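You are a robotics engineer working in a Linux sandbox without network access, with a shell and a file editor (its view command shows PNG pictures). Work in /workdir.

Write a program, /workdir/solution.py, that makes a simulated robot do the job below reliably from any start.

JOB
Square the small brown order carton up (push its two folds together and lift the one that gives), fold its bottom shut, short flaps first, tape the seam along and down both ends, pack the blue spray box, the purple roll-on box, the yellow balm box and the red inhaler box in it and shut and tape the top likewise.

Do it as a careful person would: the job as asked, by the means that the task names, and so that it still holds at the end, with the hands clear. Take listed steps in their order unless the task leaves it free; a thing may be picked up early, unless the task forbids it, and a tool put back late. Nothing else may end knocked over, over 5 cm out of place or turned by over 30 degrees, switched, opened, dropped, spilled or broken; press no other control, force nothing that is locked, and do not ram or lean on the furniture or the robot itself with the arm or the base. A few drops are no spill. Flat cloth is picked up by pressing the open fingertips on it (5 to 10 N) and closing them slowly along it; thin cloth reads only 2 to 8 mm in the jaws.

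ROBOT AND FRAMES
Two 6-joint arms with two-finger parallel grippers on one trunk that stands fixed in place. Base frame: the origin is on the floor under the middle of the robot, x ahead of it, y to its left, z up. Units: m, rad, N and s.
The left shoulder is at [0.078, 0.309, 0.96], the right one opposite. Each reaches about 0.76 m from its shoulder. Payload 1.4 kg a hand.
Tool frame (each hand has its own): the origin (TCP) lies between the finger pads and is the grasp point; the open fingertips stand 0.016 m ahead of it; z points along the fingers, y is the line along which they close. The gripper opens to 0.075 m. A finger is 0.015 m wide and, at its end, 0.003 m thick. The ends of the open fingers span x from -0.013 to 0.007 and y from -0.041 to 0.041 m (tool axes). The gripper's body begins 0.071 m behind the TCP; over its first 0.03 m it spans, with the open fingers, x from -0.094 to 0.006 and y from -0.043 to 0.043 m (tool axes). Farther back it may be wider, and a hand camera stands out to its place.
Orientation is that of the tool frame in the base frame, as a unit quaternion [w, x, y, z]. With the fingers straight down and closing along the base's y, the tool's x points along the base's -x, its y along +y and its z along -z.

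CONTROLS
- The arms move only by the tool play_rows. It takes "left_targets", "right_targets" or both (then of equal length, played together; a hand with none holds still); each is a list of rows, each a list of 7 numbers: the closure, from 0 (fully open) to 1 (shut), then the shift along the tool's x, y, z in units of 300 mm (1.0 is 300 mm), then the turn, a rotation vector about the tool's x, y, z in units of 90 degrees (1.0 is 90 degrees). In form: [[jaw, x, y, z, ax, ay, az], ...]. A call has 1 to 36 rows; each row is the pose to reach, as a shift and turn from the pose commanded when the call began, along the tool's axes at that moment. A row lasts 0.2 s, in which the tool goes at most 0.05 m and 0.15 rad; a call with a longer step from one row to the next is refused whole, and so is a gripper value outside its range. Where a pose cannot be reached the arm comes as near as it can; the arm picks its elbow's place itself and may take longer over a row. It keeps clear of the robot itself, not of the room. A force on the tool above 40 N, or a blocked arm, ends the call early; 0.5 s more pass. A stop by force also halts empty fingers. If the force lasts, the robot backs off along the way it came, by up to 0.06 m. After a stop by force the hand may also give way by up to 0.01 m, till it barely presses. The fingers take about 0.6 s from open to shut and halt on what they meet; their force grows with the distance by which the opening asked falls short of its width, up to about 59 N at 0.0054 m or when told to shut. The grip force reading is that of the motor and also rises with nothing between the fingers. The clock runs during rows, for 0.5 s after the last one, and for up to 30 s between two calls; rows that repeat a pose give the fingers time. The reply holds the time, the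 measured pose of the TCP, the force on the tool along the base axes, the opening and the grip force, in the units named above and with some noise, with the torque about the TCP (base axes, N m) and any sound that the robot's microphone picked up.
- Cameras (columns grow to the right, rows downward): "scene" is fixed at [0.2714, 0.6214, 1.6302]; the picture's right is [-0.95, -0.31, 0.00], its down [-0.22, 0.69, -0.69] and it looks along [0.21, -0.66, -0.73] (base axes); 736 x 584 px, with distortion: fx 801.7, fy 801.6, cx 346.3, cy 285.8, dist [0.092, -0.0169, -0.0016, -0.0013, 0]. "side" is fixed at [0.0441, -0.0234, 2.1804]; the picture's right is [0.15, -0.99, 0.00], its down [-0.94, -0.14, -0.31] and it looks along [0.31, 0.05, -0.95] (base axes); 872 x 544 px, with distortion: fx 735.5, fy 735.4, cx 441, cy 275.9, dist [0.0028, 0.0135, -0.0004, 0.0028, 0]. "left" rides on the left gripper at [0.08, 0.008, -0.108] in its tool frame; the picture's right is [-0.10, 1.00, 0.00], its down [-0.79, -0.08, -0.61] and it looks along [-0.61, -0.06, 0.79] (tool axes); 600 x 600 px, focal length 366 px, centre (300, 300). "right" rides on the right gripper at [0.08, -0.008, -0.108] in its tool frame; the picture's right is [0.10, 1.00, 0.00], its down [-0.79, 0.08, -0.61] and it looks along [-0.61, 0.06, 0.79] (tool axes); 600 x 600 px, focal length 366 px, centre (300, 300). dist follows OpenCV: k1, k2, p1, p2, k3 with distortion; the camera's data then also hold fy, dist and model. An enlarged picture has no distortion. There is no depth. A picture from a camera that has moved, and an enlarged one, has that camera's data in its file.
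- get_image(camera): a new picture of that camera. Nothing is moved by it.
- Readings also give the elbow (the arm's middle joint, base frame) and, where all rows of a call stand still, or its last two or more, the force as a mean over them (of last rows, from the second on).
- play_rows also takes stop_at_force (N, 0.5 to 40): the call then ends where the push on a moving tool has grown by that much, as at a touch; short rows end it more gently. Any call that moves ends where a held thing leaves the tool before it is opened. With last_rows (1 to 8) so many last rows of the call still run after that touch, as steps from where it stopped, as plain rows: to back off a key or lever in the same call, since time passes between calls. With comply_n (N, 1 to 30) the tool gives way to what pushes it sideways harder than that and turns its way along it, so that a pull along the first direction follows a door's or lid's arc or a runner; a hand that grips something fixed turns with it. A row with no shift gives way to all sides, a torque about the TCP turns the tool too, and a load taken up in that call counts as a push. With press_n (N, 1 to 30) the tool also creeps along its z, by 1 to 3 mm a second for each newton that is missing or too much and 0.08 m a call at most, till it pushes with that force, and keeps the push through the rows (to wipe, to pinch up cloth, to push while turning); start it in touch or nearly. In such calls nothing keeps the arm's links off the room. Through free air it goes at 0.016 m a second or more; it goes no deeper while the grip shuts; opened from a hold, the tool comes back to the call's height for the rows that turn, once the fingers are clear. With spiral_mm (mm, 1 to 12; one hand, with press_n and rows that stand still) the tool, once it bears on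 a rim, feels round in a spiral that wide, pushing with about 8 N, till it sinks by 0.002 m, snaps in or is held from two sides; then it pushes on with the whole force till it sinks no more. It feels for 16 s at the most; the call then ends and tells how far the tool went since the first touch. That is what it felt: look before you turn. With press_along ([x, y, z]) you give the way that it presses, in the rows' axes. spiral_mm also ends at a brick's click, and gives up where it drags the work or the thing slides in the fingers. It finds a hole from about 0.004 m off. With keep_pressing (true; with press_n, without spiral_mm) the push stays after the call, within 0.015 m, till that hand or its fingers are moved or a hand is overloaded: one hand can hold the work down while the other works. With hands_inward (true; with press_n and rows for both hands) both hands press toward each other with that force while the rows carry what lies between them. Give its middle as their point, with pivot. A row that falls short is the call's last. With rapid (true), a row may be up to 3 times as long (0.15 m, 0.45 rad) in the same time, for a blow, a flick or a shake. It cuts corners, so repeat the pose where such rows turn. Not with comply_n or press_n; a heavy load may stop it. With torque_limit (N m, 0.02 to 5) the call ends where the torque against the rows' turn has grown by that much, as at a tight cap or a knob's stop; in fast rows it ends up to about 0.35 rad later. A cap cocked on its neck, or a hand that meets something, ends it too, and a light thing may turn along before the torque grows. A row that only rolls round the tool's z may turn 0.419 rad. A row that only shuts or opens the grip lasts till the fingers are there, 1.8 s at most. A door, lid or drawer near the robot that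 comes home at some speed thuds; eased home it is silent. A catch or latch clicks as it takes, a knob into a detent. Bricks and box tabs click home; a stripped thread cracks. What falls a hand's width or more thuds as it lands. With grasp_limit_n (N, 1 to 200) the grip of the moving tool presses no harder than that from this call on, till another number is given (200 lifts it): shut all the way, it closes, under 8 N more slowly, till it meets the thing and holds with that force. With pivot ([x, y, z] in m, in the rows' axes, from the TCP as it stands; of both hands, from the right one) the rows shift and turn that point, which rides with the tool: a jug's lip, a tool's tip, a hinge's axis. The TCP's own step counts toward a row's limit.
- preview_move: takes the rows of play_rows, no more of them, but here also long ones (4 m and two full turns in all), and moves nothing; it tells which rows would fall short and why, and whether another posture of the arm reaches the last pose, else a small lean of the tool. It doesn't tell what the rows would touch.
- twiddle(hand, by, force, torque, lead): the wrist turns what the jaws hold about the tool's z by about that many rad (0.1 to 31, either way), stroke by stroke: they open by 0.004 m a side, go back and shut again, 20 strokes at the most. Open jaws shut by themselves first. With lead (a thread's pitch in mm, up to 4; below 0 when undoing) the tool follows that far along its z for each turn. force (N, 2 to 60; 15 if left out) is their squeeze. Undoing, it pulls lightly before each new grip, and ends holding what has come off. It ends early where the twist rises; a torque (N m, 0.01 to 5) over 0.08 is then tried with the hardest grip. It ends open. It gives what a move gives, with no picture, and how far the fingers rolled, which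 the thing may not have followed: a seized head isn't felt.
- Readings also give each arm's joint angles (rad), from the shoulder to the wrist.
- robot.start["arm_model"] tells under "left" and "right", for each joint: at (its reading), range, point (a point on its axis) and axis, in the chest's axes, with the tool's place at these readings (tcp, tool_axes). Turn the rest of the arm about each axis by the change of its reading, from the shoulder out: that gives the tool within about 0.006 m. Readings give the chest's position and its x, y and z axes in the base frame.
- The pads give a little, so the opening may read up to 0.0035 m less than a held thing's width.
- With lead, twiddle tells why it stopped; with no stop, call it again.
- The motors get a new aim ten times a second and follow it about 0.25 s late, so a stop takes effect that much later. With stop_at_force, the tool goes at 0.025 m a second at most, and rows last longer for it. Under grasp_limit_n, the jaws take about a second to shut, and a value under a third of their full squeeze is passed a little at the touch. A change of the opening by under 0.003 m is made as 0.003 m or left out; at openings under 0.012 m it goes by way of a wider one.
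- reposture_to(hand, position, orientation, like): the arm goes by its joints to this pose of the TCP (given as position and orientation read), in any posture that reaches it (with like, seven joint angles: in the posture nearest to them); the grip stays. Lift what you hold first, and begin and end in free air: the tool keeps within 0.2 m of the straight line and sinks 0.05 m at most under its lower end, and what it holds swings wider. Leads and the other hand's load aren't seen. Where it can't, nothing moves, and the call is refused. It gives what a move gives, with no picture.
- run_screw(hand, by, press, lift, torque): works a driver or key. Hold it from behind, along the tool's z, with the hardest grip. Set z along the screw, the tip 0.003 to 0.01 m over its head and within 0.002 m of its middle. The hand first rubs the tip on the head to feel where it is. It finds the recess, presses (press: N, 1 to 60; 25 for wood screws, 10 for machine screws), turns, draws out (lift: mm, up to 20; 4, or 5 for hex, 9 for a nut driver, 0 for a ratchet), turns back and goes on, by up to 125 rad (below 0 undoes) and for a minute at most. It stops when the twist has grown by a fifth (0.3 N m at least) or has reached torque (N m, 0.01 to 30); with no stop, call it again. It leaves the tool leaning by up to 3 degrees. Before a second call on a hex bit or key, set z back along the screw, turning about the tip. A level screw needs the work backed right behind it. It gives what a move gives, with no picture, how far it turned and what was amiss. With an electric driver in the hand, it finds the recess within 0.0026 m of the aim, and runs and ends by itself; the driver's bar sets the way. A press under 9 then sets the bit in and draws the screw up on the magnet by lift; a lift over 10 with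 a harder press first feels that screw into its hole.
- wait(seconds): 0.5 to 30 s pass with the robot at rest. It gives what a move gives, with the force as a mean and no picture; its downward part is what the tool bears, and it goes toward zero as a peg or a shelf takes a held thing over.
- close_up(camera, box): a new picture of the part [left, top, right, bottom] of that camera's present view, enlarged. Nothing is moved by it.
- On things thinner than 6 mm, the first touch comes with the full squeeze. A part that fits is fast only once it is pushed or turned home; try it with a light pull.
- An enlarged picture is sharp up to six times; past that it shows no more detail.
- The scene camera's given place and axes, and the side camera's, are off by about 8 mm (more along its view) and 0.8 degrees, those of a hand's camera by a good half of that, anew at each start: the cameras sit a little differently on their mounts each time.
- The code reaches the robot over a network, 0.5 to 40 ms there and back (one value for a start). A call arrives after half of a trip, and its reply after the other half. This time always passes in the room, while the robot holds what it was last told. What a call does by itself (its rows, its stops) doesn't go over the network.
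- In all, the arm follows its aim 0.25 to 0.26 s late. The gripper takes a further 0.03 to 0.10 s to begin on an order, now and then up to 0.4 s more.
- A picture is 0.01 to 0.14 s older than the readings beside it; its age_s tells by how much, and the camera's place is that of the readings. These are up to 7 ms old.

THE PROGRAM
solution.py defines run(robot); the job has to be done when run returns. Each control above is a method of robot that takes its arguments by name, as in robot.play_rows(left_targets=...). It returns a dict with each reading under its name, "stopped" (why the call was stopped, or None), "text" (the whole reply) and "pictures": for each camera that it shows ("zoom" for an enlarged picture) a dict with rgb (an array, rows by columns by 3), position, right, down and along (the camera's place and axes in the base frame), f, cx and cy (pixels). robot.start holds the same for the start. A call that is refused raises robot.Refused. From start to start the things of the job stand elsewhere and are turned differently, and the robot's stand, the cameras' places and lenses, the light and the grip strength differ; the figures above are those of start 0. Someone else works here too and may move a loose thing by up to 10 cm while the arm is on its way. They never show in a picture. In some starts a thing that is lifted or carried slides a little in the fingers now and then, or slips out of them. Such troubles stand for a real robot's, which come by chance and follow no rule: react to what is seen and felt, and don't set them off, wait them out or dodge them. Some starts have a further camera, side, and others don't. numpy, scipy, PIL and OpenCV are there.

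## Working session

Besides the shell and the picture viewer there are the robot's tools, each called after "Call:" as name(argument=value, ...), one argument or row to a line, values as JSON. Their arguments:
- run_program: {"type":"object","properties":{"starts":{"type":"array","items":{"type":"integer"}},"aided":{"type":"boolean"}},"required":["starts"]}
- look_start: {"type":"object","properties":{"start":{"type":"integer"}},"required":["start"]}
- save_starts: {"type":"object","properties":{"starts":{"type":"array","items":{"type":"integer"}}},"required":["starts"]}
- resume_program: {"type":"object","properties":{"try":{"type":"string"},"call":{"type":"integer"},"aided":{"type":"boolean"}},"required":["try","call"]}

Start 0 reads:
t: 0.0
left_position: [0.2764, 0.4422, 1.018]
left_orientation: [-0.005, -0.007, 1.0, 0.003]
left_contact_force: [1.0, 0.1, 0.3]
left_ft_torque: [-0.03, 0.02, 0.0]
left_opening: 0.0751
left_gripper_force: 0.0
left_joint angles: [-0.496, 0.11, 0.0, 1.562, 1.477, 1.581, -0.482]
left_elbow: [0.103, 0.3231, 1.2222]
right_position: [0.3313, -0.2165, 0.9833]
right_orientation: [0.002, -0.003, 1.0, 0.002]
right_contact_force: [0.0, -0.3, 0.2]
right_ft_torque: [-0.01, 0.02, -0.02]
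right_opening: 0.0751
right_gripper_force: 0.1
right_joint angles: [0.258, 0.202, 0.0, 1.588, 1.347, 1.569, 0.253]
right_elbow: [0.131, -0.2812, 1.2189]
chest position: [-0.0001, -0.0001, 0.96]
chest axes: [[1.0, 0.0, 0.0], [0.0, 1.0, 0.0], [0.0, 0.0, 1.0]]
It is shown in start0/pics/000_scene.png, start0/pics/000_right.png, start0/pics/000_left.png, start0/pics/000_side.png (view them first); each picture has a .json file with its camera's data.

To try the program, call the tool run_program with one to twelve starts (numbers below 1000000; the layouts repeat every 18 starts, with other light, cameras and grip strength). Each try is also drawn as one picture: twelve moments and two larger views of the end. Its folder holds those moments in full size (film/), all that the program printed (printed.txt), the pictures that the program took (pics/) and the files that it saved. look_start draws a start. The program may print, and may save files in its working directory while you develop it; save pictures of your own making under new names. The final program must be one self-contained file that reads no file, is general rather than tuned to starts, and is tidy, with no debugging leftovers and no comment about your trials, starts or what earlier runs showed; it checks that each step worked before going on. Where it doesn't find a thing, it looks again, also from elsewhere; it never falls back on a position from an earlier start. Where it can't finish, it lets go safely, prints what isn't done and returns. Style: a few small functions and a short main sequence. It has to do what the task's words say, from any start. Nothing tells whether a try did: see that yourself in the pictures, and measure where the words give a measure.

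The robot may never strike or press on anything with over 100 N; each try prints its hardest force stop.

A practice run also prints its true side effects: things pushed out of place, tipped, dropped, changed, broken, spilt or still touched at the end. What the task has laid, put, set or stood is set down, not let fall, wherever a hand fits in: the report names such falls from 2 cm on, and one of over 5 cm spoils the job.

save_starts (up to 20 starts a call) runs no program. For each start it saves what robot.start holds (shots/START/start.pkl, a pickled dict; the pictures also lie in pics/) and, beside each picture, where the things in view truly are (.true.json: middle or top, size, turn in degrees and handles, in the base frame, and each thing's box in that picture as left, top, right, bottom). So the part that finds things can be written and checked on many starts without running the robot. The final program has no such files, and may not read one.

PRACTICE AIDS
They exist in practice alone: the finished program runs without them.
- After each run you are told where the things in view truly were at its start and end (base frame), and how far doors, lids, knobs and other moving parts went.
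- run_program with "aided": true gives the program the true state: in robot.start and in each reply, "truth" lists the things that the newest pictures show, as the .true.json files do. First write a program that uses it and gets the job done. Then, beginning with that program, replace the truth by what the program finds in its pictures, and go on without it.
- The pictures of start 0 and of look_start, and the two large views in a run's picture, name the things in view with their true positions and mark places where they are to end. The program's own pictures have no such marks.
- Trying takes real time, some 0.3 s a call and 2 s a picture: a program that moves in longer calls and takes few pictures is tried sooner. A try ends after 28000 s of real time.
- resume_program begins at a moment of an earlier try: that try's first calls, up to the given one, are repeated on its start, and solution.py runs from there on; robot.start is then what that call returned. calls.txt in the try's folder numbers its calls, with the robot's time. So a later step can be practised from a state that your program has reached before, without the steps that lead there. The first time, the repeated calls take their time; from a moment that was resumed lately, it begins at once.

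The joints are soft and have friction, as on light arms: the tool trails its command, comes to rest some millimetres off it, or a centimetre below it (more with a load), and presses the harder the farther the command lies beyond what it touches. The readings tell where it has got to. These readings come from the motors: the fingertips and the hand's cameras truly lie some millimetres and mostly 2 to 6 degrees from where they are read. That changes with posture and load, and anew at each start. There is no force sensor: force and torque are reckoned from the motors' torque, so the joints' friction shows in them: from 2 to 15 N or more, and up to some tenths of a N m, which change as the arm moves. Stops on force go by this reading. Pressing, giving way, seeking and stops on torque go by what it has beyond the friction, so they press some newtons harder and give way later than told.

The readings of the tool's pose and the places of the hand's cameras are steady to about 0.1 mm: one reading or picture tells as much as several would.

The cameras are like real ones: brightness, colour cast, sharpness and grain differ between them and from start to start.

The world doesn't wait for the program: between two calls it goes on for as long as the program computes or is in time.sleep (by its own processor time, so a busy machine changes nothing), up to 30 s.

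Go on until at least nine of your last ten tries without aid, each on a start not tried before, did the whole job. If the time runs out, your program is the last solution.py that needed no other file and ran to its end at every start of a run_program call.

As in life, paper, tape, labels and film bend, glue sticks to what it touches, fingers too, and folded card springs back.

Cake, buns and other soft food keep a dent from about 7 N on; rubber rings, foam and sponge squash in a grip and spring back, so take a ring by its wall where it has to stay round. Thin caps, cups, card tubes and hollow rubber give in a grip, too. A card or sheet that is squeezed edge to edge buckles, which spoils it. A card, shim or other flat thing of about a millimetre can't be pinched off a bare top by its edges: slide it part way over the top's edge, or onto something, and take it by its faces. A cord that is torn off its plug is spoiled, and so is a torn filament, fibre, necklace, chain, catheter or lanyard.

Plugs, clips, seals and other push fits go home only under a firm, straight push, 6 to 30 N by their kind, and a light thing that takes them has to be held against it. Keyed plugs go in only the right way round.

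```bash
cd /workdir; ls -laR . | head -50; nproc; free -g; python3 -c "import numpy, scipy, cv2, PIL; print(numpy.__version__, scipy.__version__, cv2.__version__, PIL.__version__)"; for f in start0/pics/*.json; do echo $f; cat $f; echo; done
```

```text
.:
total 16
drwxr-xr-x  4 agent agent 4096 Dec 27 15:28 .
drwxr-xr-x 22 root  root  4096 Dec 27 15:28 ..
drwxr-xr-x  2 agent agent 4096 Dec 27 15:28 pics
drwxr-xr-x  3 agent agent 4096 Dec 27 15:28 start0

./pics:
total 8
drwxr-xr-x 2 agent agent 4096 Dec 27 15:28 .
drwxr-xr-x 4 agent agent 4096 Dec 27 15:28 ..

./start0:
total 12
drwxr-xr-x 3 agent agent 4096 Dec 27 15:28 .
drwxr-xr-x 4 agent agent 4096 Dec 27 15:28 ..
drwxr-xr-x 2 agent agent 4096 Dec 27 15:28 pics

./start0/pics:
total 2244
drwxr-xr-x 2 agent agent   4096 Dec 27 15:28 .
drwxr-xr-x 3 agent agent   4096 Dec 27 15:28 ..
-rw-r--r-- 1 agent agent    198 Jan  1  1970 000_left.json
-rw-r--r-- 1 agent agent 523097 Jan  1  1970 000_left.png
-rw-r--r-- 1 agent agent    198 Jan  1  1970 000_right.json
-rw-r--r-- 1 agent agent 506366 Jan  1  1970 000_right.png
-rw-r--r-- 1 agent agent    278 Jan  1  1970 000_scene.json
-rw-r--r-- 1 agent agent 588378 Jan  1  1970 000_scene.png
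-rw-r--r-- 1 agent agent    277 Jan  1  1970 000_side.json
-rw-r--r-- 1 agent agent 648431 Jan  1  1970 000_side.png
2
               total        used        free      shared  buff/cache   available
Mem:               3           0           3           0           0           3
Swap:              0           0           0
2.3.5 1.16.1 4.12.0 12.3.0
start0/pics/000_left.json
{"position": [0.1968, 0.4481, 1.1264], "right": [0.084, 0.9964, 0.0049], "down": [0.7952, -0.0699, 0.6023], "along": [0.6005, -0.0466, -0.7982], "f": 365.7, "cx": 300.0, "cy": 300.0, "age_s": 0.041}
start0/pics/000_right.json
{"position": [0.2513, -0.2252, 1.092], "right": [-0.1037, 0.9947, 0.0024], "down": [0.7855, 0.0804, 0.6137], "along": [0.6102, 0.0655, -0.7895], "f": 365.7, "cx": 300.0, "cy": 300.0, "age_s": 0.048}
start0/pics/000_scene.json
{"position": [0.2714, 0.6214, 1.6302], "right": [-0.9522, -0.3056, 0.0], "down": [-0.2217, 0.6909, -0.6881], "along": [0.2103, -0.6552, -0.7256], "f": 801.7, "cx": 346.3, "cy": 285.8, "fy": 801.6, "dist": [0.092, -0.0169, -0.0016, -0.0013, 0], "model": "radial", "age_s": 0.067}
start0/pics/000_side.json
{"position": [0.0441, -0.0234, 2.1804], "right": [0.1517, -0.9884, 0.0], "down": [-0.9396, -0.1442, -0.3104], "along": [0.3068, 0.0471, -0.9506], "f": 735.5, "cx": 441.0, "cy": 275.9, "fy": 735.4, "dist": [0.0028, 0.0135, -0.0004, 0.0028, 0], "model": "radial", "age_s": 0.087}
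```

View /workdir/start0/pics/000_scene.png

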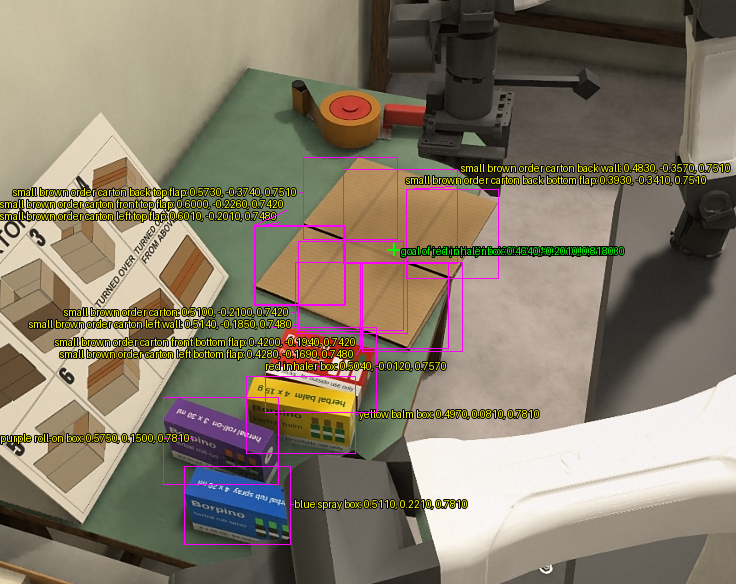

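View /workdir/start0/pics/000_side.png

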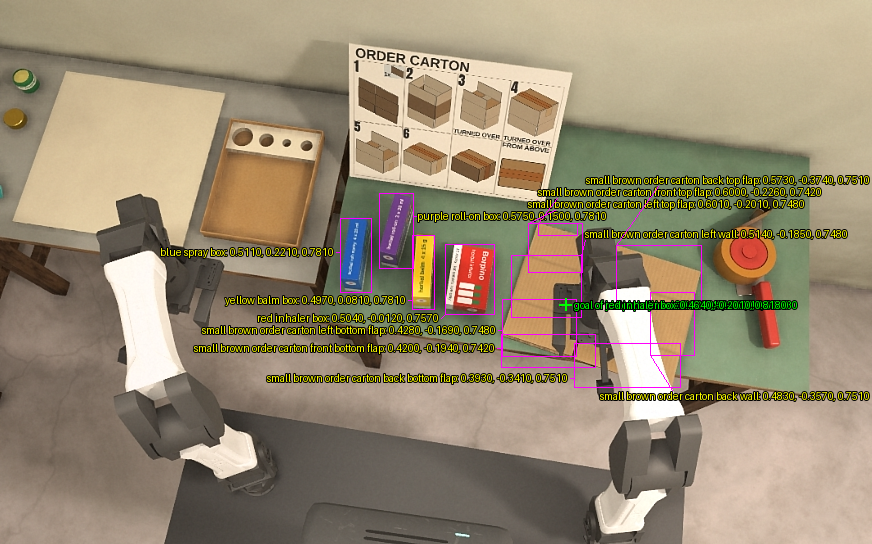

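View /workdir/start0/pics/000_left.png

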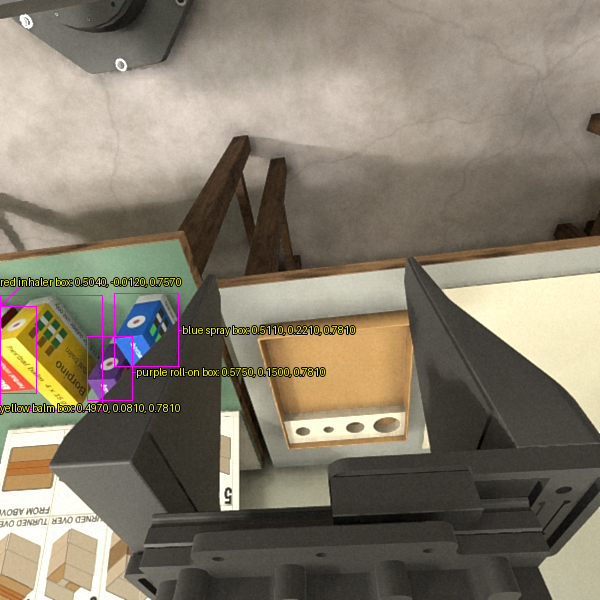

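View /workdir/start0/pics/000_right.png

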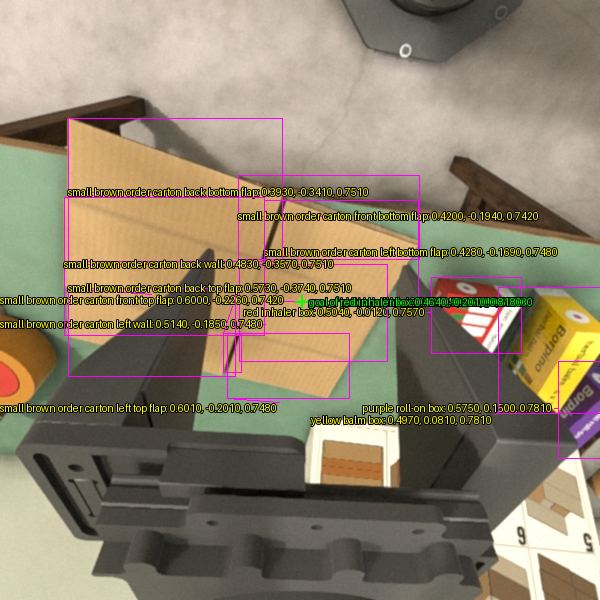

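Call:
save_starts(
  starts=[0,1,2,3,4,5,6,7,8,9,10,11,12,13,14,15,16,17],
)

```text
shots/0: start.pkl, pics/000_scene.true.json, pics/000_right.true.json, pics/000_left.true.json, pics/000_side.true.json
shots/1: start.pkl, pics/000_scene.true.json, pics/000_right.true.json, pics/000_left.true.json, pics/000_side.true.json
shots/2: start.pkl, pics/000_scene.true.json, pics/000_right.true.json, pics/000_left.true.json, pics/000_side.true.json
shots/3: start.pkl, pics/000_scene.true.json, pics/000_right.true.json, pics/000_left.true.json, pics/000_side.true.json
shots/4: start.pkl, pics/000_scene.true.json, pics/000_right.true.json, pics/000_left.true.json, pics/000_side.true.json
shots/5: start.pkl, pics/000_scene.true.json, pics/000_right.true.json, pics/000_left.true.json, pics/000_side.true.json
shots/6: start.pkl, pics/000_scene.true.json, pics/000_right.true.json, pics/000_left.true.json, pics/000_side.true.json
shots/7: start.pkl, pics/000_scene.true.json, pics/000_right.true.json, pics/000_left.true.json, pics/000_side.true.json
shots/8: start.pkl, pics/000_scene.true.json, pics/000_right.true.json, pics/000_left.true.json, pics/000_side.true.json
shots/9: start.pkl, pics/000_scene.true.json, pics/000_right.true.json, pics/000_left.true.json, pics/000_side.true.json
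shots/10: start.pkl, pics/000_scene.true.json, pics/000_right.true.json, pics/000_left.true.json, pics/000_side.true.json
shots/11: start.pkl, pics/000_scene.true.json, pics/000_right.true.json, pics/000_left.true.json, pics/000_side.true.json
shots/12: start.pkl, pics/000_scene.true.json, pics/000_right.true.json, pics/000_left.true.json, pics/000_side.true.json
shots/13: start.pkl, pics/000_scene.true.json, pics/000_right.true.json, pics/000_left.true.json, pics/000_side.true.json
shots/14: start.pkl, pics/000_scene.true.json, pics/000_right.true.json, pics/000_left.true.json, pics/000_side.true.json
shots/15: start.pkl, pics/000_scene.true.json, pics/000_right.true.json, pics/000_left.true.json, pics/000_side.true.json
shots/16: start.pkl, pics/000_scene.true.json, pics/000_right.true.json, pics/000_left.true.json, pics/000_side.true.json
shots/17: start.pkl, pics/000_scene.true.json, pics/000_right.true.json, pics/000_left.true.json, pics/000_side.true.json
```

```bash
cd /workdir; ls shots/0 shots/0/pics; python3 -c "
import json
d=json.load(open('shots/0/pics/000_side.true.json'))
print(type(d))
for x in (d if isinstance(d,list) else d.items()): print(x)
import pickle
s=pickle.load(open('shots/0/start.pkl','rb'))
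for k,v in s.items():
    if k!='pictures': print(k, v)
print({k:{kk:(vv if kk!='rgb' else vv.shape) for kk,vv in v.items()} for k,v in s['pictures'].items()})
"
```

```text
shots/0:
pics
start.pkl

shots/0/pics:
000_left.json
000_left.png
000_left.true.json
000_right.json
000_right.png
000_right.true.json
000_scene.json
000_scene.png
000_scene.true.json
000_side.json
000_side.png
000_side.true.json
<class 'dict'>
('time_s', 0.0)
('things', [{'name': 'small brown order carton', 'centre': [0.51, -0.21, 0.742], 'size': [0.2, 0.106, 0.004], 'yaw': -100.0, 'tilt': 0, 'foot_top_z': [0.74, 0.743]}, {'name': 'blue spray box', 'centre': [0.511, 0.221, 0.781], 'size': [0.128, 0.035, 0.082], 'yaw': 3.0, 'tilt': 0, 'foot_top_z': [0.74, 0.822], 'box': [340, 218, 371, 292]}, {'name': 'small brown order carton inside', 'top': [0.464, -0.201, 0.818], 'size': [0.188, 0.138], 'yaw': -100.0}, {'name': 'purple roll-on box', 'centre': [0.575, 0.15, 0.781], 'size': [0.128, 0.035, 0.082], 'yaw': -5.0, 'tilt': 0, 'foot_top_z': [0.74, 0.822], 'box': [379, 193, 413, 268]}, {'name': 'yellow balm box', 'centre': [0.497, 0.081, 0.781], 'size': [0.128, 0.035, 0.082], 'yaw': 6.0, 'tilt': 0, 'foot_top_z': [0.74, 0.822], 'box': [412, 235, 434, 309]}, {'name': 'red inhaler box', 'centre': [0.504, -0.012, 0.757], 'size': [0.128, 0.035, 0.082], 'yaw': 0.0, 'tilt': 90, 'foot_top_z': [0.74, 0.775], 'box': [445, 244, 494, 314]}, {'name': 'small brown order carton front bottom flap', 'centre': [0.42, -0.194, 0.742], 'handles': [[0.397, -0.156, 0.742]], 'moves': 'turns', 'axis': [0.18, 0.98, 0.0], 'pivot': [0.458, -0.2, 0.742], 'now': 0.0, 'shut_open': [90.0, 0.0], 'box': [501, 334, 595, 367]}, {'name': 'small brown order carton left bottom flap', 'centre': [0.428, -0.169, 0.748], 'handles': [[0.395, -0.188,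 0.749]], 'moves': 'turns', 'axis': [-0.18, -0.98, 0.03], 'pivot': [0.466, -0.176, 0.748], 'now': 0.0, 'shut_open': [90.0, 0.0], 'box': [502, 299, 576, 356]}, {'name': 'small brown order carton back bottom flap', 'centre': [0.393, -0.341, 0.751], 'handles': [[0.358, -0.368, 0.751]], 'moves': 'turns', 'axis': [-0.18, -0.98, 0.0], 'pivot': [0.431, -0.348, 0.751], 'now': 0.0, 'shut_open': [90.0, 0.0], 'box': [574, 343, 680, 387]}, {'name': 'small brown order carton left wall', 'centre': [0.514, -0.185, 0.748], 'moves': 'turns', 'axis': [-0.98, 0.18, 0.0], 'pivot': [0.501, -0.259, 0.749], 'now': 2.0, 'shut_open': [90.0, 0.0], 'box': [511, 255, 581, 317]}, {'name': 'small brown order carton back wall', 'centre': [0.483, -0.357, 0.751], 'moves': 'turns', 'axis': [-0.98, 0.18, 0.0], 'pivot': [0.465, -0.456, 0.749], 'now': 178.0, 'shut_open': [90.0, 0.0], 'box': [650, 292, 694, 355]}, {'name': 'small brown order carton left top flap', 'centre': [0.601, -0.201, 0.748], 'handles': [[0.63, -0.206, 0.748]], 'moves': 'turns', 'axis': [0.18, 0.98, -0.03], 'pivot': [0.563, -0.194, 0.748], 'now': 0.0, 'shut_open': [90.0, 0.0], 'box': [528, 223, 582, 272]}, {'name': 'small brown order carton front top flap', 'centre': [0.6, -0.226, 0.742], 'handles': [[0.629, -0.231, 0.742]], 'moves': 'turns', 'axis': [-0.18, -0.98, 0.0], 'pivot': [0.562, -0.219, 0.742], 'now': 0.0, 'shut_open': [90.0, 0.0], 'box': [538, 223, 577, 235]}, {'name': 'small brown order carton back top flap', 'centre': [0.573, -0.374, 0.751], 'handles': [[0.602, -0.379, 0.751]], 'moves': 'turns', 'axis': [0.18, 0.98, 0.0], 'pivot': [0.536, -0.367, 0.751], 'now': 0.0, 'shut_open': [90.0, 0.0], 'box': [616, 245, 701, 305]}])
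stopped None
text t: 0.0
left_position: [0.2764, 0.4422, 1.018]
left_orientation: [-0.005, -0.007, 1.0, 0.003]
left_contact_force: [1.0, 0.1, 0.3]
left_ft_torque: [-0.03, 0.02, 0.0]
left_opening: 0.0751
left_gripper_force: 0.0
left_joint angles: [-0.496, 0.11, 0.0, 1.562, 1.477, 1.581, -0.482]
left_elbow: [0.103, 0.3231, 1.2222]
right_position: [0.3313, -0.2165, 0.9833]
right_orientation: [0.002, -0.003, 1.0, 0.002]
right_contact_force: [0.0, -0.3, 0.2]
right_ft_torque: [-0.01, 0.02, -0.02]
right_opening: 0.0751
right_gripper_force: 0.1
right_joint angles: [0.258, 0.202, 0.0, 1.588, 1.347, 1.569, 0.253]
right_elbow: [0.131, -0.2812, 1.2189]
chest position: [-0.0001, -0.0001, 0.96]
chest axes: [[1.0, 0.0, 0.0], [0.0, 1.0, 0.0], [0.0, 0.0, 1.0]]
t 0.0
left_position [0.2764, 0.4422, 1.018]
left_orientation [-0.005, -0.007, 1.0, 0.003]
left_contact_force [1.0, 0.1, 0.3]
left_ft_torque [-0.03, 0.02, 0.0]
left_opening 0.0751
left_gripper_force 0.0
left_joint angles [-0.496, 0.11, 0.0, 1.562, 1.477, 1.581, -0.482]
left_elbow [0.103, 0.3231, 1.2222]
right_position [0.3313, -0.2165, 0.9833]
right_orientation [0.002, -0.003, 1.0, 0.002]
right_contact_force [0.0, -0.3, 0.2]
right_ft_torque [-0.01, 0.02, -0.02]
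right_opening 0.0751
right_gripper_force 0.1
right_joint angles [0.258, 0.202, 0.0, 1.588, 1.347, 1.569, 0.253]
right_elbow [0.131, -0.2812, 1.2189]
chest position [-0.0001, -0.0001, 0.96]
chest axes [[1.0, 0.0, 0.0], [0.0, 1.0, 0.0], [0.0, 0.0, 1.0]]
arm_model {'left': {'at': [-0.49602, 0.10926, 0.0, 1.56155, 1.47742, 1.58092, -0.48258], 'range': [[-2.58309, 3.01942], [-1.53589, 2.05949], [0.0, 0.0], [0.03491, 3.05433], [-1.53589, 1.53589], [0.03491, 3.10669], [-2.05949, 2.05949]], 'point': [[0.06, 0.3, -0.0409], [0.0776, 0.3095, 0.0], [0.0776, 0.3095, 0.0], [0.1029, 0.3232, 0.2624], [0.3226, 0.4421, 0.2977], [0.3569, 0.4606, 0.2234], [0.3218, 0.4421, 0.1884]], 'axis': [[0.0, 0.0, -1.0], [-0.4759, 0.8795, 0.0], [0.0, 0.0, 0.0], [-0.4759, 0.8795, 0.0], [-0.4759, 0.8795, 0.0], [0.8795, 0.4759, -0.0064], [0.0105, -0.0059, 0.9999]], 'slides': [False, False, False, False, False, False, False], 'tcp': [0.2764, 0.4422, 0.0579], 'tool_axes': [[-0.9999, -0.0134, 0.0104], [-0.0134, 0.9999, 0.006], [-0.0105, 0.0059, -0.9999]]}, 'right': {'at': [0.25883, 0.20298, 0.0, 1.58738, 1.34739, 1.56905, 0.2529], 'range': [[-2.58309, 3.01942], [-1.53589, 2.05949], [0.0, 0.0], [0.03491, 3.05433], [-1.53589, 1.53589], [0.03491, 3.10669], [-2.05949, 2.05949]], 'point': [[0.06, -0.3, -0.0409], [0.0793, -0.2949, 0.0], [0.0793, -0.2949, 0.0], [0.1308, -0.2812, 0.2586], [0.3746, -0.2167, 0.2638], [0.413, -0.2066, 0.1899], [0.375, -0.2166, 0.1545]], 'axis': [[0.0, 0.0, 1.0], [-0.2559, 0.9667, 0.0], [0.0, 0.0, 0.0], [-0.2559, 0.9667, 0.0], [-0.2559, 0.9667, 0.0], [-0.9667, -0.2559, -0.0038], [0.0032, 0.0027, -1.0]], 'slides': [False, False, False, False, False, False, False], 'tcp': [0.3314, -0.2165, 0.0233], 'tool_axes': [[-1.0, -0.0058, -0.0033], [-0.0058, 1.0, 0.0027], [0.0032, 0.0027, -1.0]]}}
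{'scene': {'position': array([0.2714, 0.6214, 1.6302]), 'right': array([-0.9522, -0.3056,  0.    ]), 'down': array([-0.2217,  0.6909, -0.6881]), 'along': array([ 0.2103, -0.6552, -0.7256]), 'f': 801.7, 'cx': 346.3, 'cy': 285.8, 'fy': 801.6, 'dist': array([ 0.092 , -0.0169, -0.0016, -0.0013,  0.    ]), 'model': 'radial', 'age_s': 0.067, 'rgb': (584, 736, 3)}, 'right': {'position': array([ 0.2513, -0.2252,  1.092 ]), 'right': array([-0.1037,  0.9947,  0.0024]), 'down': array([0.7855, 0.0804, 0.6137]), 'along': array([ 0.6102,  0.0655, -0.7895]), 'f': 365.7, 'cx': 300.0, 'cy': 300.0, 'age_s': 0.048, 'rgb': (600, 600, 3)}, 'left': {'position': array([0.1968, 0.4481, 1.1264]), 'right': array([0.084 , 0.9964, 0.0049]), 'down': array([ 0.7952, -0.0699,  0.6023]), 'along': array([ 0.6005, -0.0466, -0.7982]), 'f': 365.7, 'cx': 300.0, 'cy': 300.0, 'age_s': 0.041, 'rgb': (600, 600, 3)}, 'side': {'position': array([ 0.0441, -0.0234,  2.1804]), 'right': array([ 0.1517, -0.9884,  0.    ]), 'down': array([-0.9396, -0.1442, -0.3104]), 'along': array([ 0.3068,  0.0471, -0.9506]), 'f': 735.5, 'cx': 441.0, 'cy': 275.9, 'fy': 735.4, 'dist': array([ 0.0028,  0.0135, -0.0004,  0.0028,  0.    ]), 'model': 'radial', 'age_s': 0.087, 'rgb': (544, 872, 3)}}
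```

```bash
cd /workdir; mkdir -p v tools; cat > tools/sheet.py <<'EOF'
import sys, cv2, numpy as np
def sheet(paths, out, cols=3, w=600, labels=None):
    ims=[]
    for i,p in enumerate(paths):
        im=cv2.imread(p) if isinstance(p,str) else p
        if im is None: im=np.zeros((100,100,3),np.uint8)
        h=int(im.shape[0]*w/im.shape[1]); im=cv2.resize(im,(w,h),interpolation=cv2.INTER_AREA)
        lab=labels[i] if labels else (p[-28:] if isinstance(p,str) else str(i))
        cv2.putText(im,lab,(3,14),cv2.FONT_HERSHEY_SIMPLEX,0.45,(0,0,0),3); cv2.putText(im,lab,(3,14),cv2.FONT_HERSHEY_SIMPLEX,0.45,(0,255,255),1)
        ims.append(im)
    H=max(i.shape[0] for i in ims)
    rows=(len(ims)+cols-1)//cols
    S=np.zeros((rows*H,cols*w,3),np.uint8)
    for k,im in enumerate(ims):
        r,c=divmod(k,cols); S[r*H:r*H+im.shape[0],c*w:(c+1)*w]=im
    cv2.imwrite(out,S)
if __name__=='__main__':
    sheet(sys.argv[4:],sys.argv[1],int(sys.argv[2]),int(sys.argv[3]))
EOF
python3 - <<'EOF'
import json,glob,pickle
for s in range(18):
    st=pickle.load(open(f'shots/{s}/start.pkl','rb'))
    th={}
    for f in glob.glob(f'shots/{s}/pics/*.true.json'):
        for t in json.load(open(f))['things']: th[t['name']]=t
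    print(s, list(st['pictures']), 'L',st['left_position'],'R',st['right_position'], 'scene', st['pictures']['scene']['position'])
    for n,t in th.items():
        if 'size' in t and 'inside' not in n: print('   ',n[:14],t.get('centre'),t['size'],t['yaw'],t.get('tilt'),t.get('foot_top_z'))
    if s>2: 
        pass
EOF
python3 tools/sheet.py v/a.png 3 620 shots/{0,1,2,3,4,5,6,7,8}/pics/000_side.png
```

```text
0 ['scene', 'right', 'left', 'side'] L [0.2764, 0.4422, 1.018] R [0.3313, -0.2165, 0.9833] scene [0.2714 0.6214 1.6302]
    small brown or [0.51, -0.21, 0.742] [0.2, 0.106, 0.004] -100.0 0 [0.74, 0.743]
    blue spray box [0.511, 0.221, 0.781] [0.128, 0.035, 0.082] 3.0 0 [0.74, 0.822]
    purple roll-on [0.575, 0.15, 0.781] [0.128, 0.035, 0.082] -5.0 0 [0.74, 0.822]
    yellow balm bo [0.497, 0.081, 0.781] [0.128, 0.035, 0.082] 6.0 0 [0.74, 0.822]
    red inhaler bo [0.504, -0.012, 0.757] [0.128, 0.035, 0.082] 0.0 90 [0.74, 0.775]
1 ['scene', 'right', 'left', 'side'] L [0.2854, 0.4221, 0.9816] R [0.3154, -0.2361, 0.9834] scene [-0.2154 -1.1378  2.0634]
    blue spray box [0.573, 0.119, 0.757] [0.128, 0.035, 0.082] 171.0 90 [0.74, 0.775]
    purple roll-on [0.415, 0.093, 0.757] [0.128, 0.035, 0.082] 15.0 90 [0.74, 0.775]
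    yellow balm bo [0.475, 0.029, 0.781] [0.128, 0.035, 0.082] 0.0 0 [0.74, 0.822]
    red inhaler bo [0.439, -0.051, 0.757] [0.128, 0.035, 0.082] 4.0 90 [0.74, 0.775]
2 ['scene', 'right', 'left', 'side'] L [0.3189, 0.0958, 0.9786] R [0.3068, -0.1285, 1.0002] scene [ 0.4723 -0.6107  1.6262]
    small brown or [0.425, -0.182, 0.742] [0.2, 0.106, 0.004] -71.0 0 [0.74, 0.743]
    blue spray box [0.386, 0.195, 0.757] [0.128, 0.035, 0.082] 170.0 90 [0.74, 0.775]
    purple roll-on [0.464, -0.002, 0.757] [0.128, 0.035, 0.082] -177.0 90 [0.74, 0.775]
    yellow balm bo [0.469, 0.087, 0.757] [0.128, 0.035, 0.082] -176.0 90 [0.74, 0.775]
    red inhaler bo [0.302, 0.03, 0.757] [0.128, 0.035, 0.082] 37.0 90 [0.74, 0.775]
    carton leaflet [0.644, 0.065, 0.873] [0.42, 0.193, 0.265] -90.0 0 [0.74, 1.005]
3 ['scene', 'right', 'left', 'side'] L [0.3087, 0.1255, 0.9832] R [0.2631, -0.0807, 0.983] scene [ 0.5457 -0.6025  1.6025]
    small brown or [0.395, -0.147, 0.742] [0.2, 0.106, 0.004] -108.0 0 [0.74, 0.743]
    blue spray box [0.285, 0.301, 0.757] [0.128, 0.035, 0.082] 43.0 90 [0.74, 0.775]
    purple roll-on [0.448, 0.285, 0.757] [0.128, 0.035, 0.082] -118.0 90 [0.74, 0.775]
    yellow balm bo [0.401, 0.141, 0.757] [0.128, 0.035, 0.082] 2.0 90 [0.74, 0.775]
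    red inhaler bo [0.385, 0.06, 0.781] [0.128, 0.035, 0.082] 4.0 0 [0.74, 0.822]
    carton leaflet [0.638, 0.12, 0.873] [0.42, 0.193, 0.265] -90.0 0 [0.74, 1.005]
4 ['scene', 'right', 'left', 'side'] L [0.255, 0.4713, 1.0271] R [0.2553, -0.0929, 1.0083] scene [0.129  0.5485 1.6737]
    small brown or [0.51, -0.115, 0.742] [0.2, 0.106, 0.004] -90.0 0 [0.74, 0.743]
    blue spray box [0.475, 0.265, 0.781] [0.128, 0.035, 0.082] 0.0 0 [0.74, 0.822]
    purple roll-on [0.479, 0.197, 0.781] [0.128, 0.035, 0.082] 0.0 0 [0.74, 0.822]
    yellow balm bo [0.541, 0.129, 0.757] [0.128, 0.035, 0.082] 0.0 90 [0.74, 0.775]
    red inhaler bo [0.479, 0.061, 0.781] [0.128, 0.035, 0.082] 0.0 0 [0.74, 0.822]
5 ['scene', 'right', 'left', 'side'] L [0.3388, 0.2067, 0.9835] R [0.309, -0.1292, 0.9835] scene [ 0.514  -0.6547  1.531 ]
    small brown or [0.41, -0.115, 0.742] [0.2, 0.106, 0.004] -90.0 0 [0.74, 0.743]
    blue spray box [0.401, 0.316, 0.757] [0.128, 0.035, 0.082] -85.0 90 [0.74, 0.775]
    purple roll-on [0.379, 0.197, 0.781] [0.128, 0.035, 0.082] 0.0 0 [0.74, 0.822]
    yellow balm bo [0.437, 0.1, 0.757] [0.128, 0.035, 0.082] 107.0 90 [0.74, 0.775]
    red inhaler bo [0.293, 0.035, 0.757] [0.128, 0.035, 0.082] 3.0 90 [0.74, 0.775]
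6 ['scene', 'right', 'left', 'side'] L [0.2641, 0.4632, 1.0194] R [0.3021, -0.1371, 0.9834] scene [-0.0894 -0.8788  1.6949]
    small brown or [0.465, -0.149, 0.742] [0.2, 0.106, 0.004] -99.0 0 [0.74, 0.743]
    blue spray box [0.508, 0.298, 0.757] [0.128, 0.035, 0.082] 71.0 90 [0.74, 0.775]
    purple roll-on [0.596, 0.138, 0.757] [0.128, 0.035, 0.082] 95.0 90 [0.74, 0.775]
    yellow balm bo [0.415, 0.117, 0.781] [0.128, 0.035, 0.082] 3.0 0 [0.74, 0.822]
    red inhaler bo [0.538, 0.025, 0.781] [0.128, 0.035, 0.082] -164.0 0 [0.74, 0.822]
7 ['scene', 'right', 'left', 'side'] L [0.2769, 0.4408, 0.9802] R [0.3553, -0.2176, 0.9832] scene [0.101  0.4959 1.7107]
    small brown or [0.409, -0.214, 0.742] [0.2, 0.106, 0.004] -117.0 0 [0.74, 0.743]
    blue spray box [0.337, 0.266, 0.757] [0.128, 0.035, 0.082] -126.0 90 [0.74, 0.775]
    purple roll-on [0.43, 0.162, 0.757] [0.128, 0.035, 0.082] -11.0 90 [0.74, 0.775]
    yellow balm bo [0.491, 0.012, 0.757] [0.128, 0.035, 0.082] -78.0 90 [0.74, 0.775]
    red inhaler bo [0.409, 0.048, 0.781] [0.128, 0.035, 0.082] -91.0 0 [0.74, 0.822]
    brown gift tra [0.5, 0.45, 0.755] [0.206, 0.268, 0.03] -90.0 0 [0.74, 0.77]
    red tape gun [0.449, -0.571, 0.769] [0.307, 0.125, 0.058] 10.0 0 [0.74, 0.798]
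8 ['scene', 'right', 'left', 'side'] L [0.2903, 0.415, 1.002] R [0.3259, -0.2223, 0.975] scene [0.3172 0.5859 1.6345]
    small brown or [0.291, -0.22, 0.742] [0.2, 0.106, 0.004] -118.0 0 [0.74, 0.743]
    blue spray box [0.626, 0.125, 0.757] [0.128, 0.035, 0.082] -161.0 90 [0.74, 0.775]
    purple roll-on [0.493, 0.074, 0.757] [0.128, 0.035, 0.082] 119.0 90 [0.74, 0.775]
    yellow balm bo [0.438, -0.086, 0.757] [0.128, 0.035, 0.082] 140.0 90 [0.74, 0.775]
    red inhaler bo [0.578, -0.117, 0.757] [0.128, 0.035, 0.082] 53.0 90 [0.74, 0.775]
    carton leaflet [0.678, -0.233, 0.873] [0.42, 0.193, 0.265] -135.0 0 [0.74, 1.005]
    red tape gun [0.09, -0.545, 0.769] [0.307, 0.125, 0.058] -35.0 0 [0.74, 0.798]
9 ['scene', 'right', 'left', 'side'] L [0.3039, 0.3872, 0.9804] R [0.3002, -0.2558, 0.9829] scene [-0.666  -1.4733  2.3174]
    small brown or [0.42, -0.299, 0.742] [0.2, 0.106, 0.004] -81.0 0 [0.74, 0.743]
    blue spray box [0.293, 0.153, 0.757] [0.128, 0.035, 0.082] 174.0 90 [0.74, 0.775]
    purple roll-on [0.425, 0.077, 0.757] [0.128, 0.035, 0.082] 27.0 90 [0.74, 0.775]
    yellow balm bo [0.375, -0.021, 0.781] [0.128, 0.035, 0.082] 0.0 0 [0.74, 0.822]
    red inhaler bo [0.44, -0.103, 0.757] [0.128, 0.035, 0.082] 162.0 90 [0.74, 0.775]
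    brown gift tra [0.5, 0.35, 0.755] [0.206, 0.268, 0.03] -90.0 0 [0.74, 0.77]
10 ['scene', 'right', 'left', 'side'] L [0.2466, 0.4749, 1.0277] R [0.3086, -0.1212, 0.9836] scene [0.0277 0.5314 1.6439]
    small brown or [0.51, -0.115, 0.742] [0.2, 0.106, 0.004] -90.0 0 [0.74, 0.743]
    blue spray box [0.453, 0.321, 0.757] [0.128, 0.035, 0.082] -58.0 90 [0.74, 0.775]
    purple roll-on [0.479, 0.197, 0.781] [0.128, 0.035, 0.082] 0.0 0 [0.74, 0.822]
    yellow balm bo [0.475, 0.129, 0.781] [0.128, 0.035, 0.082] 0.0 0 [0.74, 0.822]
    red inhaler bo [0.588, 0.113, 0.757] [0.128, 0.035, 0.082] -105.0 90 [0.74, 0.775]
11 ['scene', 'right', 'left', 'side'] L [0.364, 0.4629, 0.9529] R [0.3191, -0.2294, 1.0036] scene [-0.0367  0.4367  1.6834]
    small brown or [0.378, -0.242, 0.742] [0.2, 0.106, 0.004] -85.0 0 [0.74, 0.743]
    blue spray box [0.4, 0.143, 0.757] [0.128, 0.035, 0.082] -76.0 90 [0.74, 0.775]
    purple roll-on [0.525, 0.06, 0.757] [0.128, 0.035, 0.082] 71.0 90 [0.74, 0.775]
    yellow balm bo [0.32, -0.016, 0.757] [0.128, 0.035, 0.082] -87.0 90 [0.74, 0.775]
    red inhaler bo [0.419, -0.032, 0.757] [0.128, 0.035, 0.082] 83.0 90 [0.74, 0.775]
    brown gift tra [0.55, 0.4, 0.755] [0.206, 0.268, 0.03] -90.0 0 [0.74, 0.77]
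12 ['scene', 'right', 'left', 'side'] L [0.2914, 0.4206, 0.9815] R [0.3183, -0.2325, 0.9832] scene [ 0.6086 -0.7457  1.5201]
    small brown or [0.46, -0.215, 0.742] [0.2, 0.106, 0.004] -90.0 0 [0.74, 0.743]
    blue spray box [0.418, 0.183, 0.757] [0.128, 0.035, 0.082] 173.0 90 [0.74, 0.775]
    purple roll-on [0.429, 0.097, 0.781] [0.128, 0.035, 0.082] 0.0 0 [0.74, 0.822]
    yellow balm bo [0.393, -0.017, 0.757] [0.128, 0.035, 0.082] 7.0 90 [0.74, 0.775]
    red inhaler bo [0.441, -0.085, 0.781] [0.128, 0.035, 0.082] 180.0 0 [0.74, 0.822]
13 ['scene', 'right', 'left', 'side'] L [0.2998, 0.4037, 0.9823] R [0.3134, -0.2384, 0.9829] scene [ 0.1383 -0.7423  1.5882]
    small brown or [0.476, -0.276, 0.742] [0.2, 0.106, 0.004] -102.0 0 [0.74, 0.743]
    blue spray box [0.47, 0.125, 0.781] [0.128, 0.035, 0.082] -7.0 0 [0.74, 0.822]
    purple roll-on [0.536, 0.041, 0.757] [0.128, 0.035, 0.082] 177.0 90 [0.74, 0.775]
    yellow balm bo [0.475, -0.021, 0.781] [0.128, 0.035, 0.082] 0.0 0 [0.74, 0.822]
    red inhaler bo [0.509, -0.097, 0.757] [0.128, 0.035, 0.082] -5.0 90 [0.74, 0.775]
14 ['scene', 'right', 'left', 'side'] L [0.2662, 0.4595, 0.9809] R [0.3038, -0.1316, 0.9834] scene [ 0.5551 -0.9113  1.8283]
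    small brown or [0.452, -0.16, 0.742] [0.2, 0.106, 0.004] -78.0 0 [0.74, 0.743]
    blue spray box [0.51, 0.282, 0.757] [0.128, 0.035, 0.082] -6.0 90 [0.74, 0.775]
    purple roll-on [0.473, 0.191, 0.781] [0.128, 0.035, 0.082] 0.0 0 [0.74, 0.822]
    yellow balm bo [0.436, 0.109, 0.781] [0.128, 0.035, 0.082] 1.0 0 [0.74, 0.822]
    red inhaler bo [0.375, 0.018, 0.757] [0.128, 0.035, 0.082] 11.0 90 [0.74, 0.775]
    brown gift tra [0.55, 0.45, 0.755] [0.206, 0.268, 0.03] -90.0 0 [0.74, 0.77]
15 ['scene', 'right', 'left', 'side'] L [0.2598, 0.4631, 0.9814] R [0.3074, -0.1401, 0.9881] scene [ 0.6383 -1.0728  1.587 ]
    small brown or [0.499, -0.149, 0.742] [0.2, 0.106, 0.004] -83.0 0 [0.74, 0.743]
    blue spray box [0.504, 0.266, 0.781] [0.128, 0.035, 0.082] 4.0 0 [0.74, 0.822]
    purple roll-on [0.468, 0.199, 0.781] [0.128, 0.035, 0.082] -11.0 0 [0.74, 0.822]
    yellow balm bo [0.475, 0.129, 0.781] [0.128, 0.035, 0.082] 0.0 0 [0.74, 0.822]
    red inhaler bo [0.444, 0.056, 0.757] [0.128, 0.035, 0.082] 171.0 90 [0.74, 0.775]
16 ['scene', 'right', 'left', 'side'] L [0.2816, 0.4346, 0.982] R [0.3283, -0.2184, 0.9832] scene [-0.512  -1.5227  2.2534]
    small brown or [0.402, -0.193, 0.742] [0.2, 0.106, 0.004] -59.0 0 [0.74, 0.743]
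    blue spray box [0.403, 0.229, 0.757] [0.128, 0.035, 0.082] 178.0 90 [0.74, 0.775]
    purple roll-on [0.448, 0.133, 0.781] [0.128, 0.035, 0.082] 2.0 0 [0.74, 0.822]
    yellow balm bo [0.383, 0.072, 0.781] [0.128, 0.035, 0.082] 5.0 0 [0.74, 0.822]
    red inhaler bo [0.389, -0.009, 0.781] [0.128, 0.035, 0.082] -2.0 0 [0.74, 0.822]
    brown gift tra [0.55, 0.45, 0.755] [0.206, 0.268, 0.03] -90.0 0 [0.74, 0.77]
17 ['scene', 'right', 'left', 'side'] L [0.2587, 0.0804, 0.9849] R [0.2879, -0.1665, 1.0198] scene [ 0.1459 -0.6604  1.5219]
    small brown or [0.46, -0.165, 0.742] [0.2, 0.106, 0.004] -90.0 0 [0.74, 0.743]
    blue spray box [0.423, 0.226, 0.757] [0.128, 0.035, 0.082] 174.0 90 [0.74, 0.775]
    purple roll-on [0.534, 0.061, 0.757] [0.128, 0.035, 0.082] -93.0 90 [0.74, 0.775]
    yellow balm bo [0.425, 0.079, 0.781] [0.128, 0.035, 0.082] 0.0 0 [0.74, 0.822]
    red inhaler bo [0.404, -0.004, 0.757] [0.128, 0.035, 0.082] -1.0 90 [0.74, 0.775]
```

View /workdir/v/a.png

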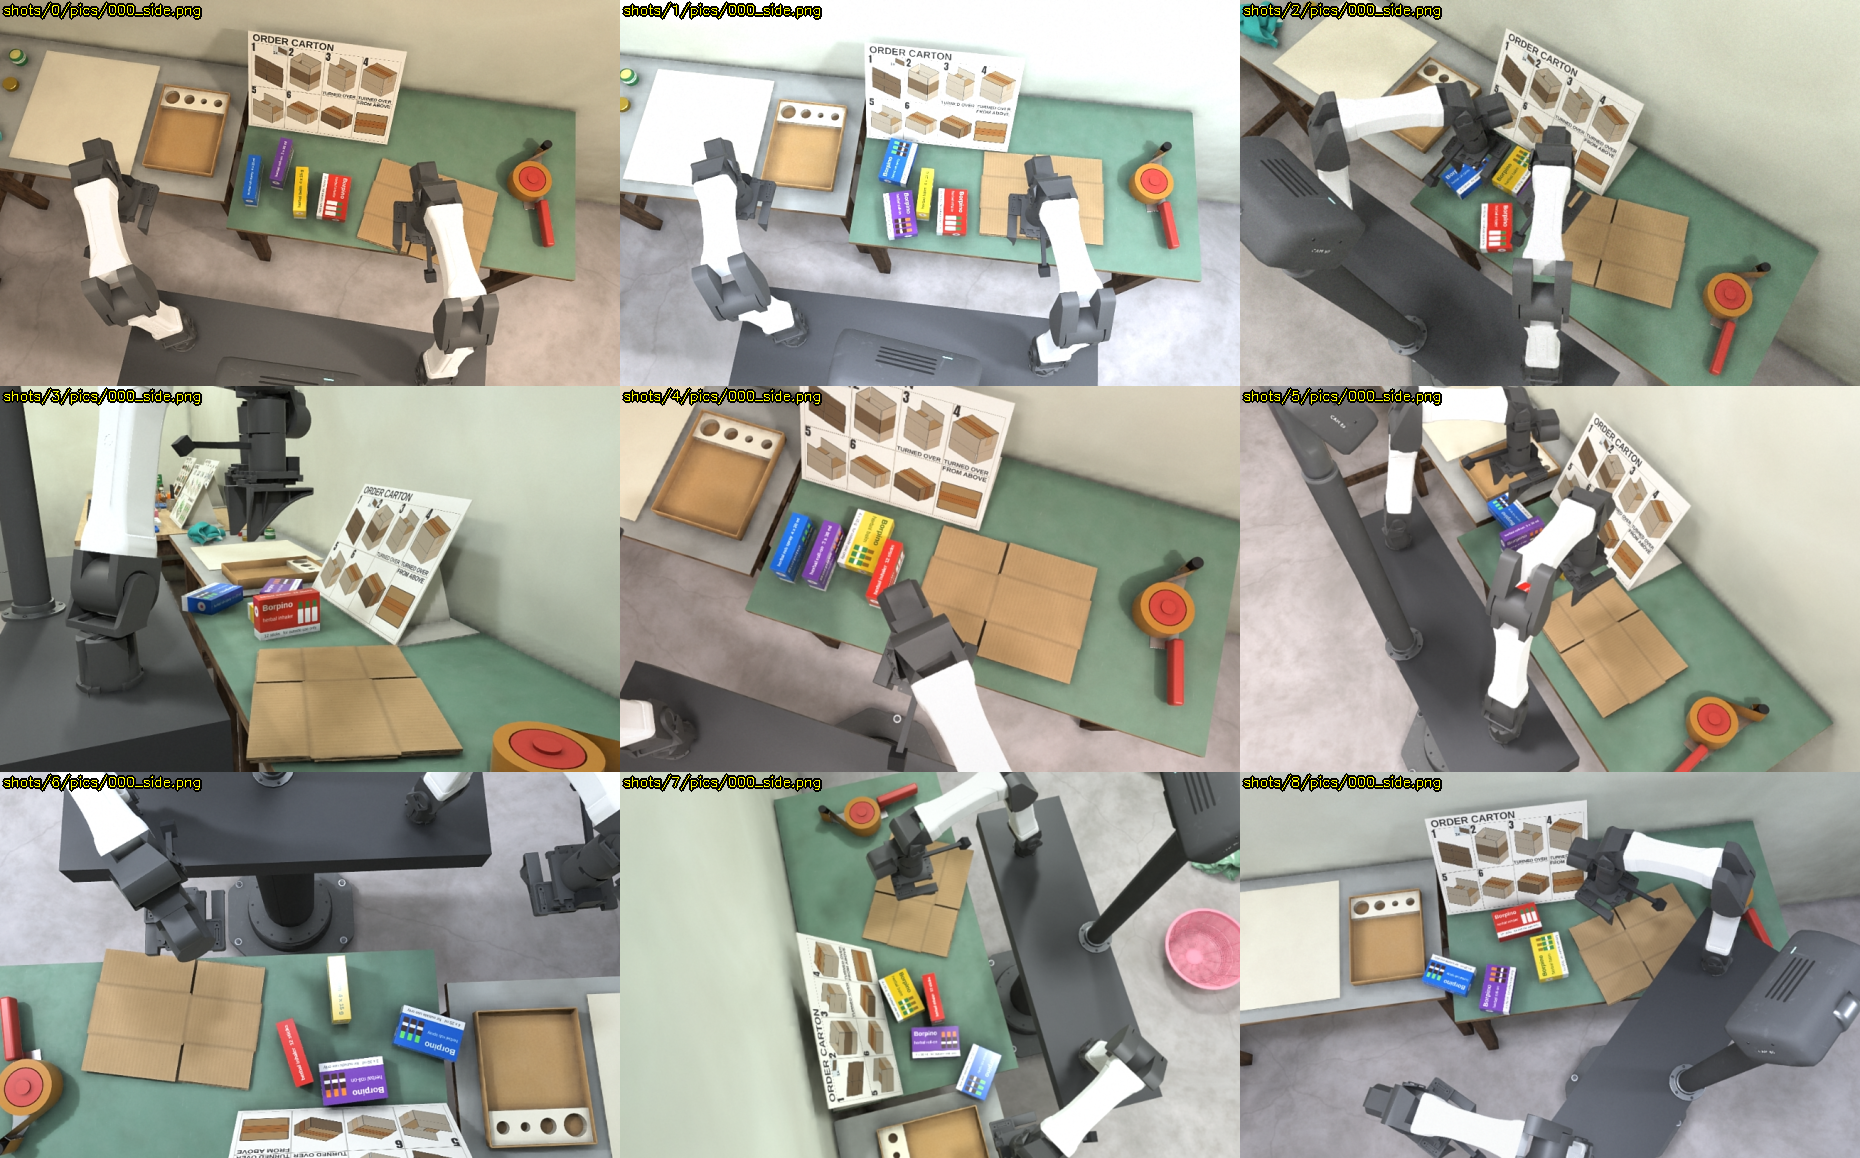

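```bash
cd /workdir; python3 tools/sheet.py v/a.png 3 620 shots/{9,10,11,12,13,14,15,16,17}/pics/000_side.png;  python3 tools/sheet.py v/b.png 5 380 shots/{0,1,2,3,4,5,6,7,8,9,10,11,12,13,14,15,16,17}/pics/000_scene.png; python3 - <<'EOF'
import json,glob,pickle
for s in [7,8]:
    th={}
    for f in glob.glob(f'shots/{s}/pics/*.true.json'):
        for t in json.load(open(f))['things']: th[t['name']]=t
    for n,t in th.items():
        if 'tape' in n or 'right' in n: print(t)
names=set()
for f in glob.glob(f'shots/*/pics/*.true.json'):
    d=json.load(open(f))
    for t in d['things']: names.add(t['name'])
    for k in d: names.add('KEY '+k)
print(sorted(names))
EOF
```

```text
{'name': 'red tape gun', 'centre': [0.449, -0.571, 0.769], 'size': [0.307, 0.125, 0.058], 'yaw': 10.0, 'tilt': 0, 'foot_top_z': [0.74, 0.798], 'handles': [[0.36, -0.604, 0.769]]}
{'name': 'red tape gun', 'centre': [0.09, -0.545, 0.769], 'size': [0.307, 0.125, 0.058], 'yaw': -35.0, 'tilt': 0, 'foot_top_z': [0.74, 0.798], 'handles': [[0.004, -0.505, 0.769]]}
['KEY things', 'KEY time_s', 'blue spray box', 'brown gift tray', 'carton leaflet', 'purple roll-on box', 'red inhaler box', 'red tape gun', 'small brown order carton', 'small brown order carton back bottom flap', 'small brown order carton back top flap', 'small brown order carton back wall', 'small brown order carton front bottom flap', 'small brown order carton front top flap', 'small brown order carton inside', 'small brown order carton left bottom flap', 'small brown order carton left top flap', 'small brown order carton left wall', 'small brown order carton right bottom flap', 'small brown order carton right top flap', 'small brown order carton right wall', 'yellow balm box']
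```

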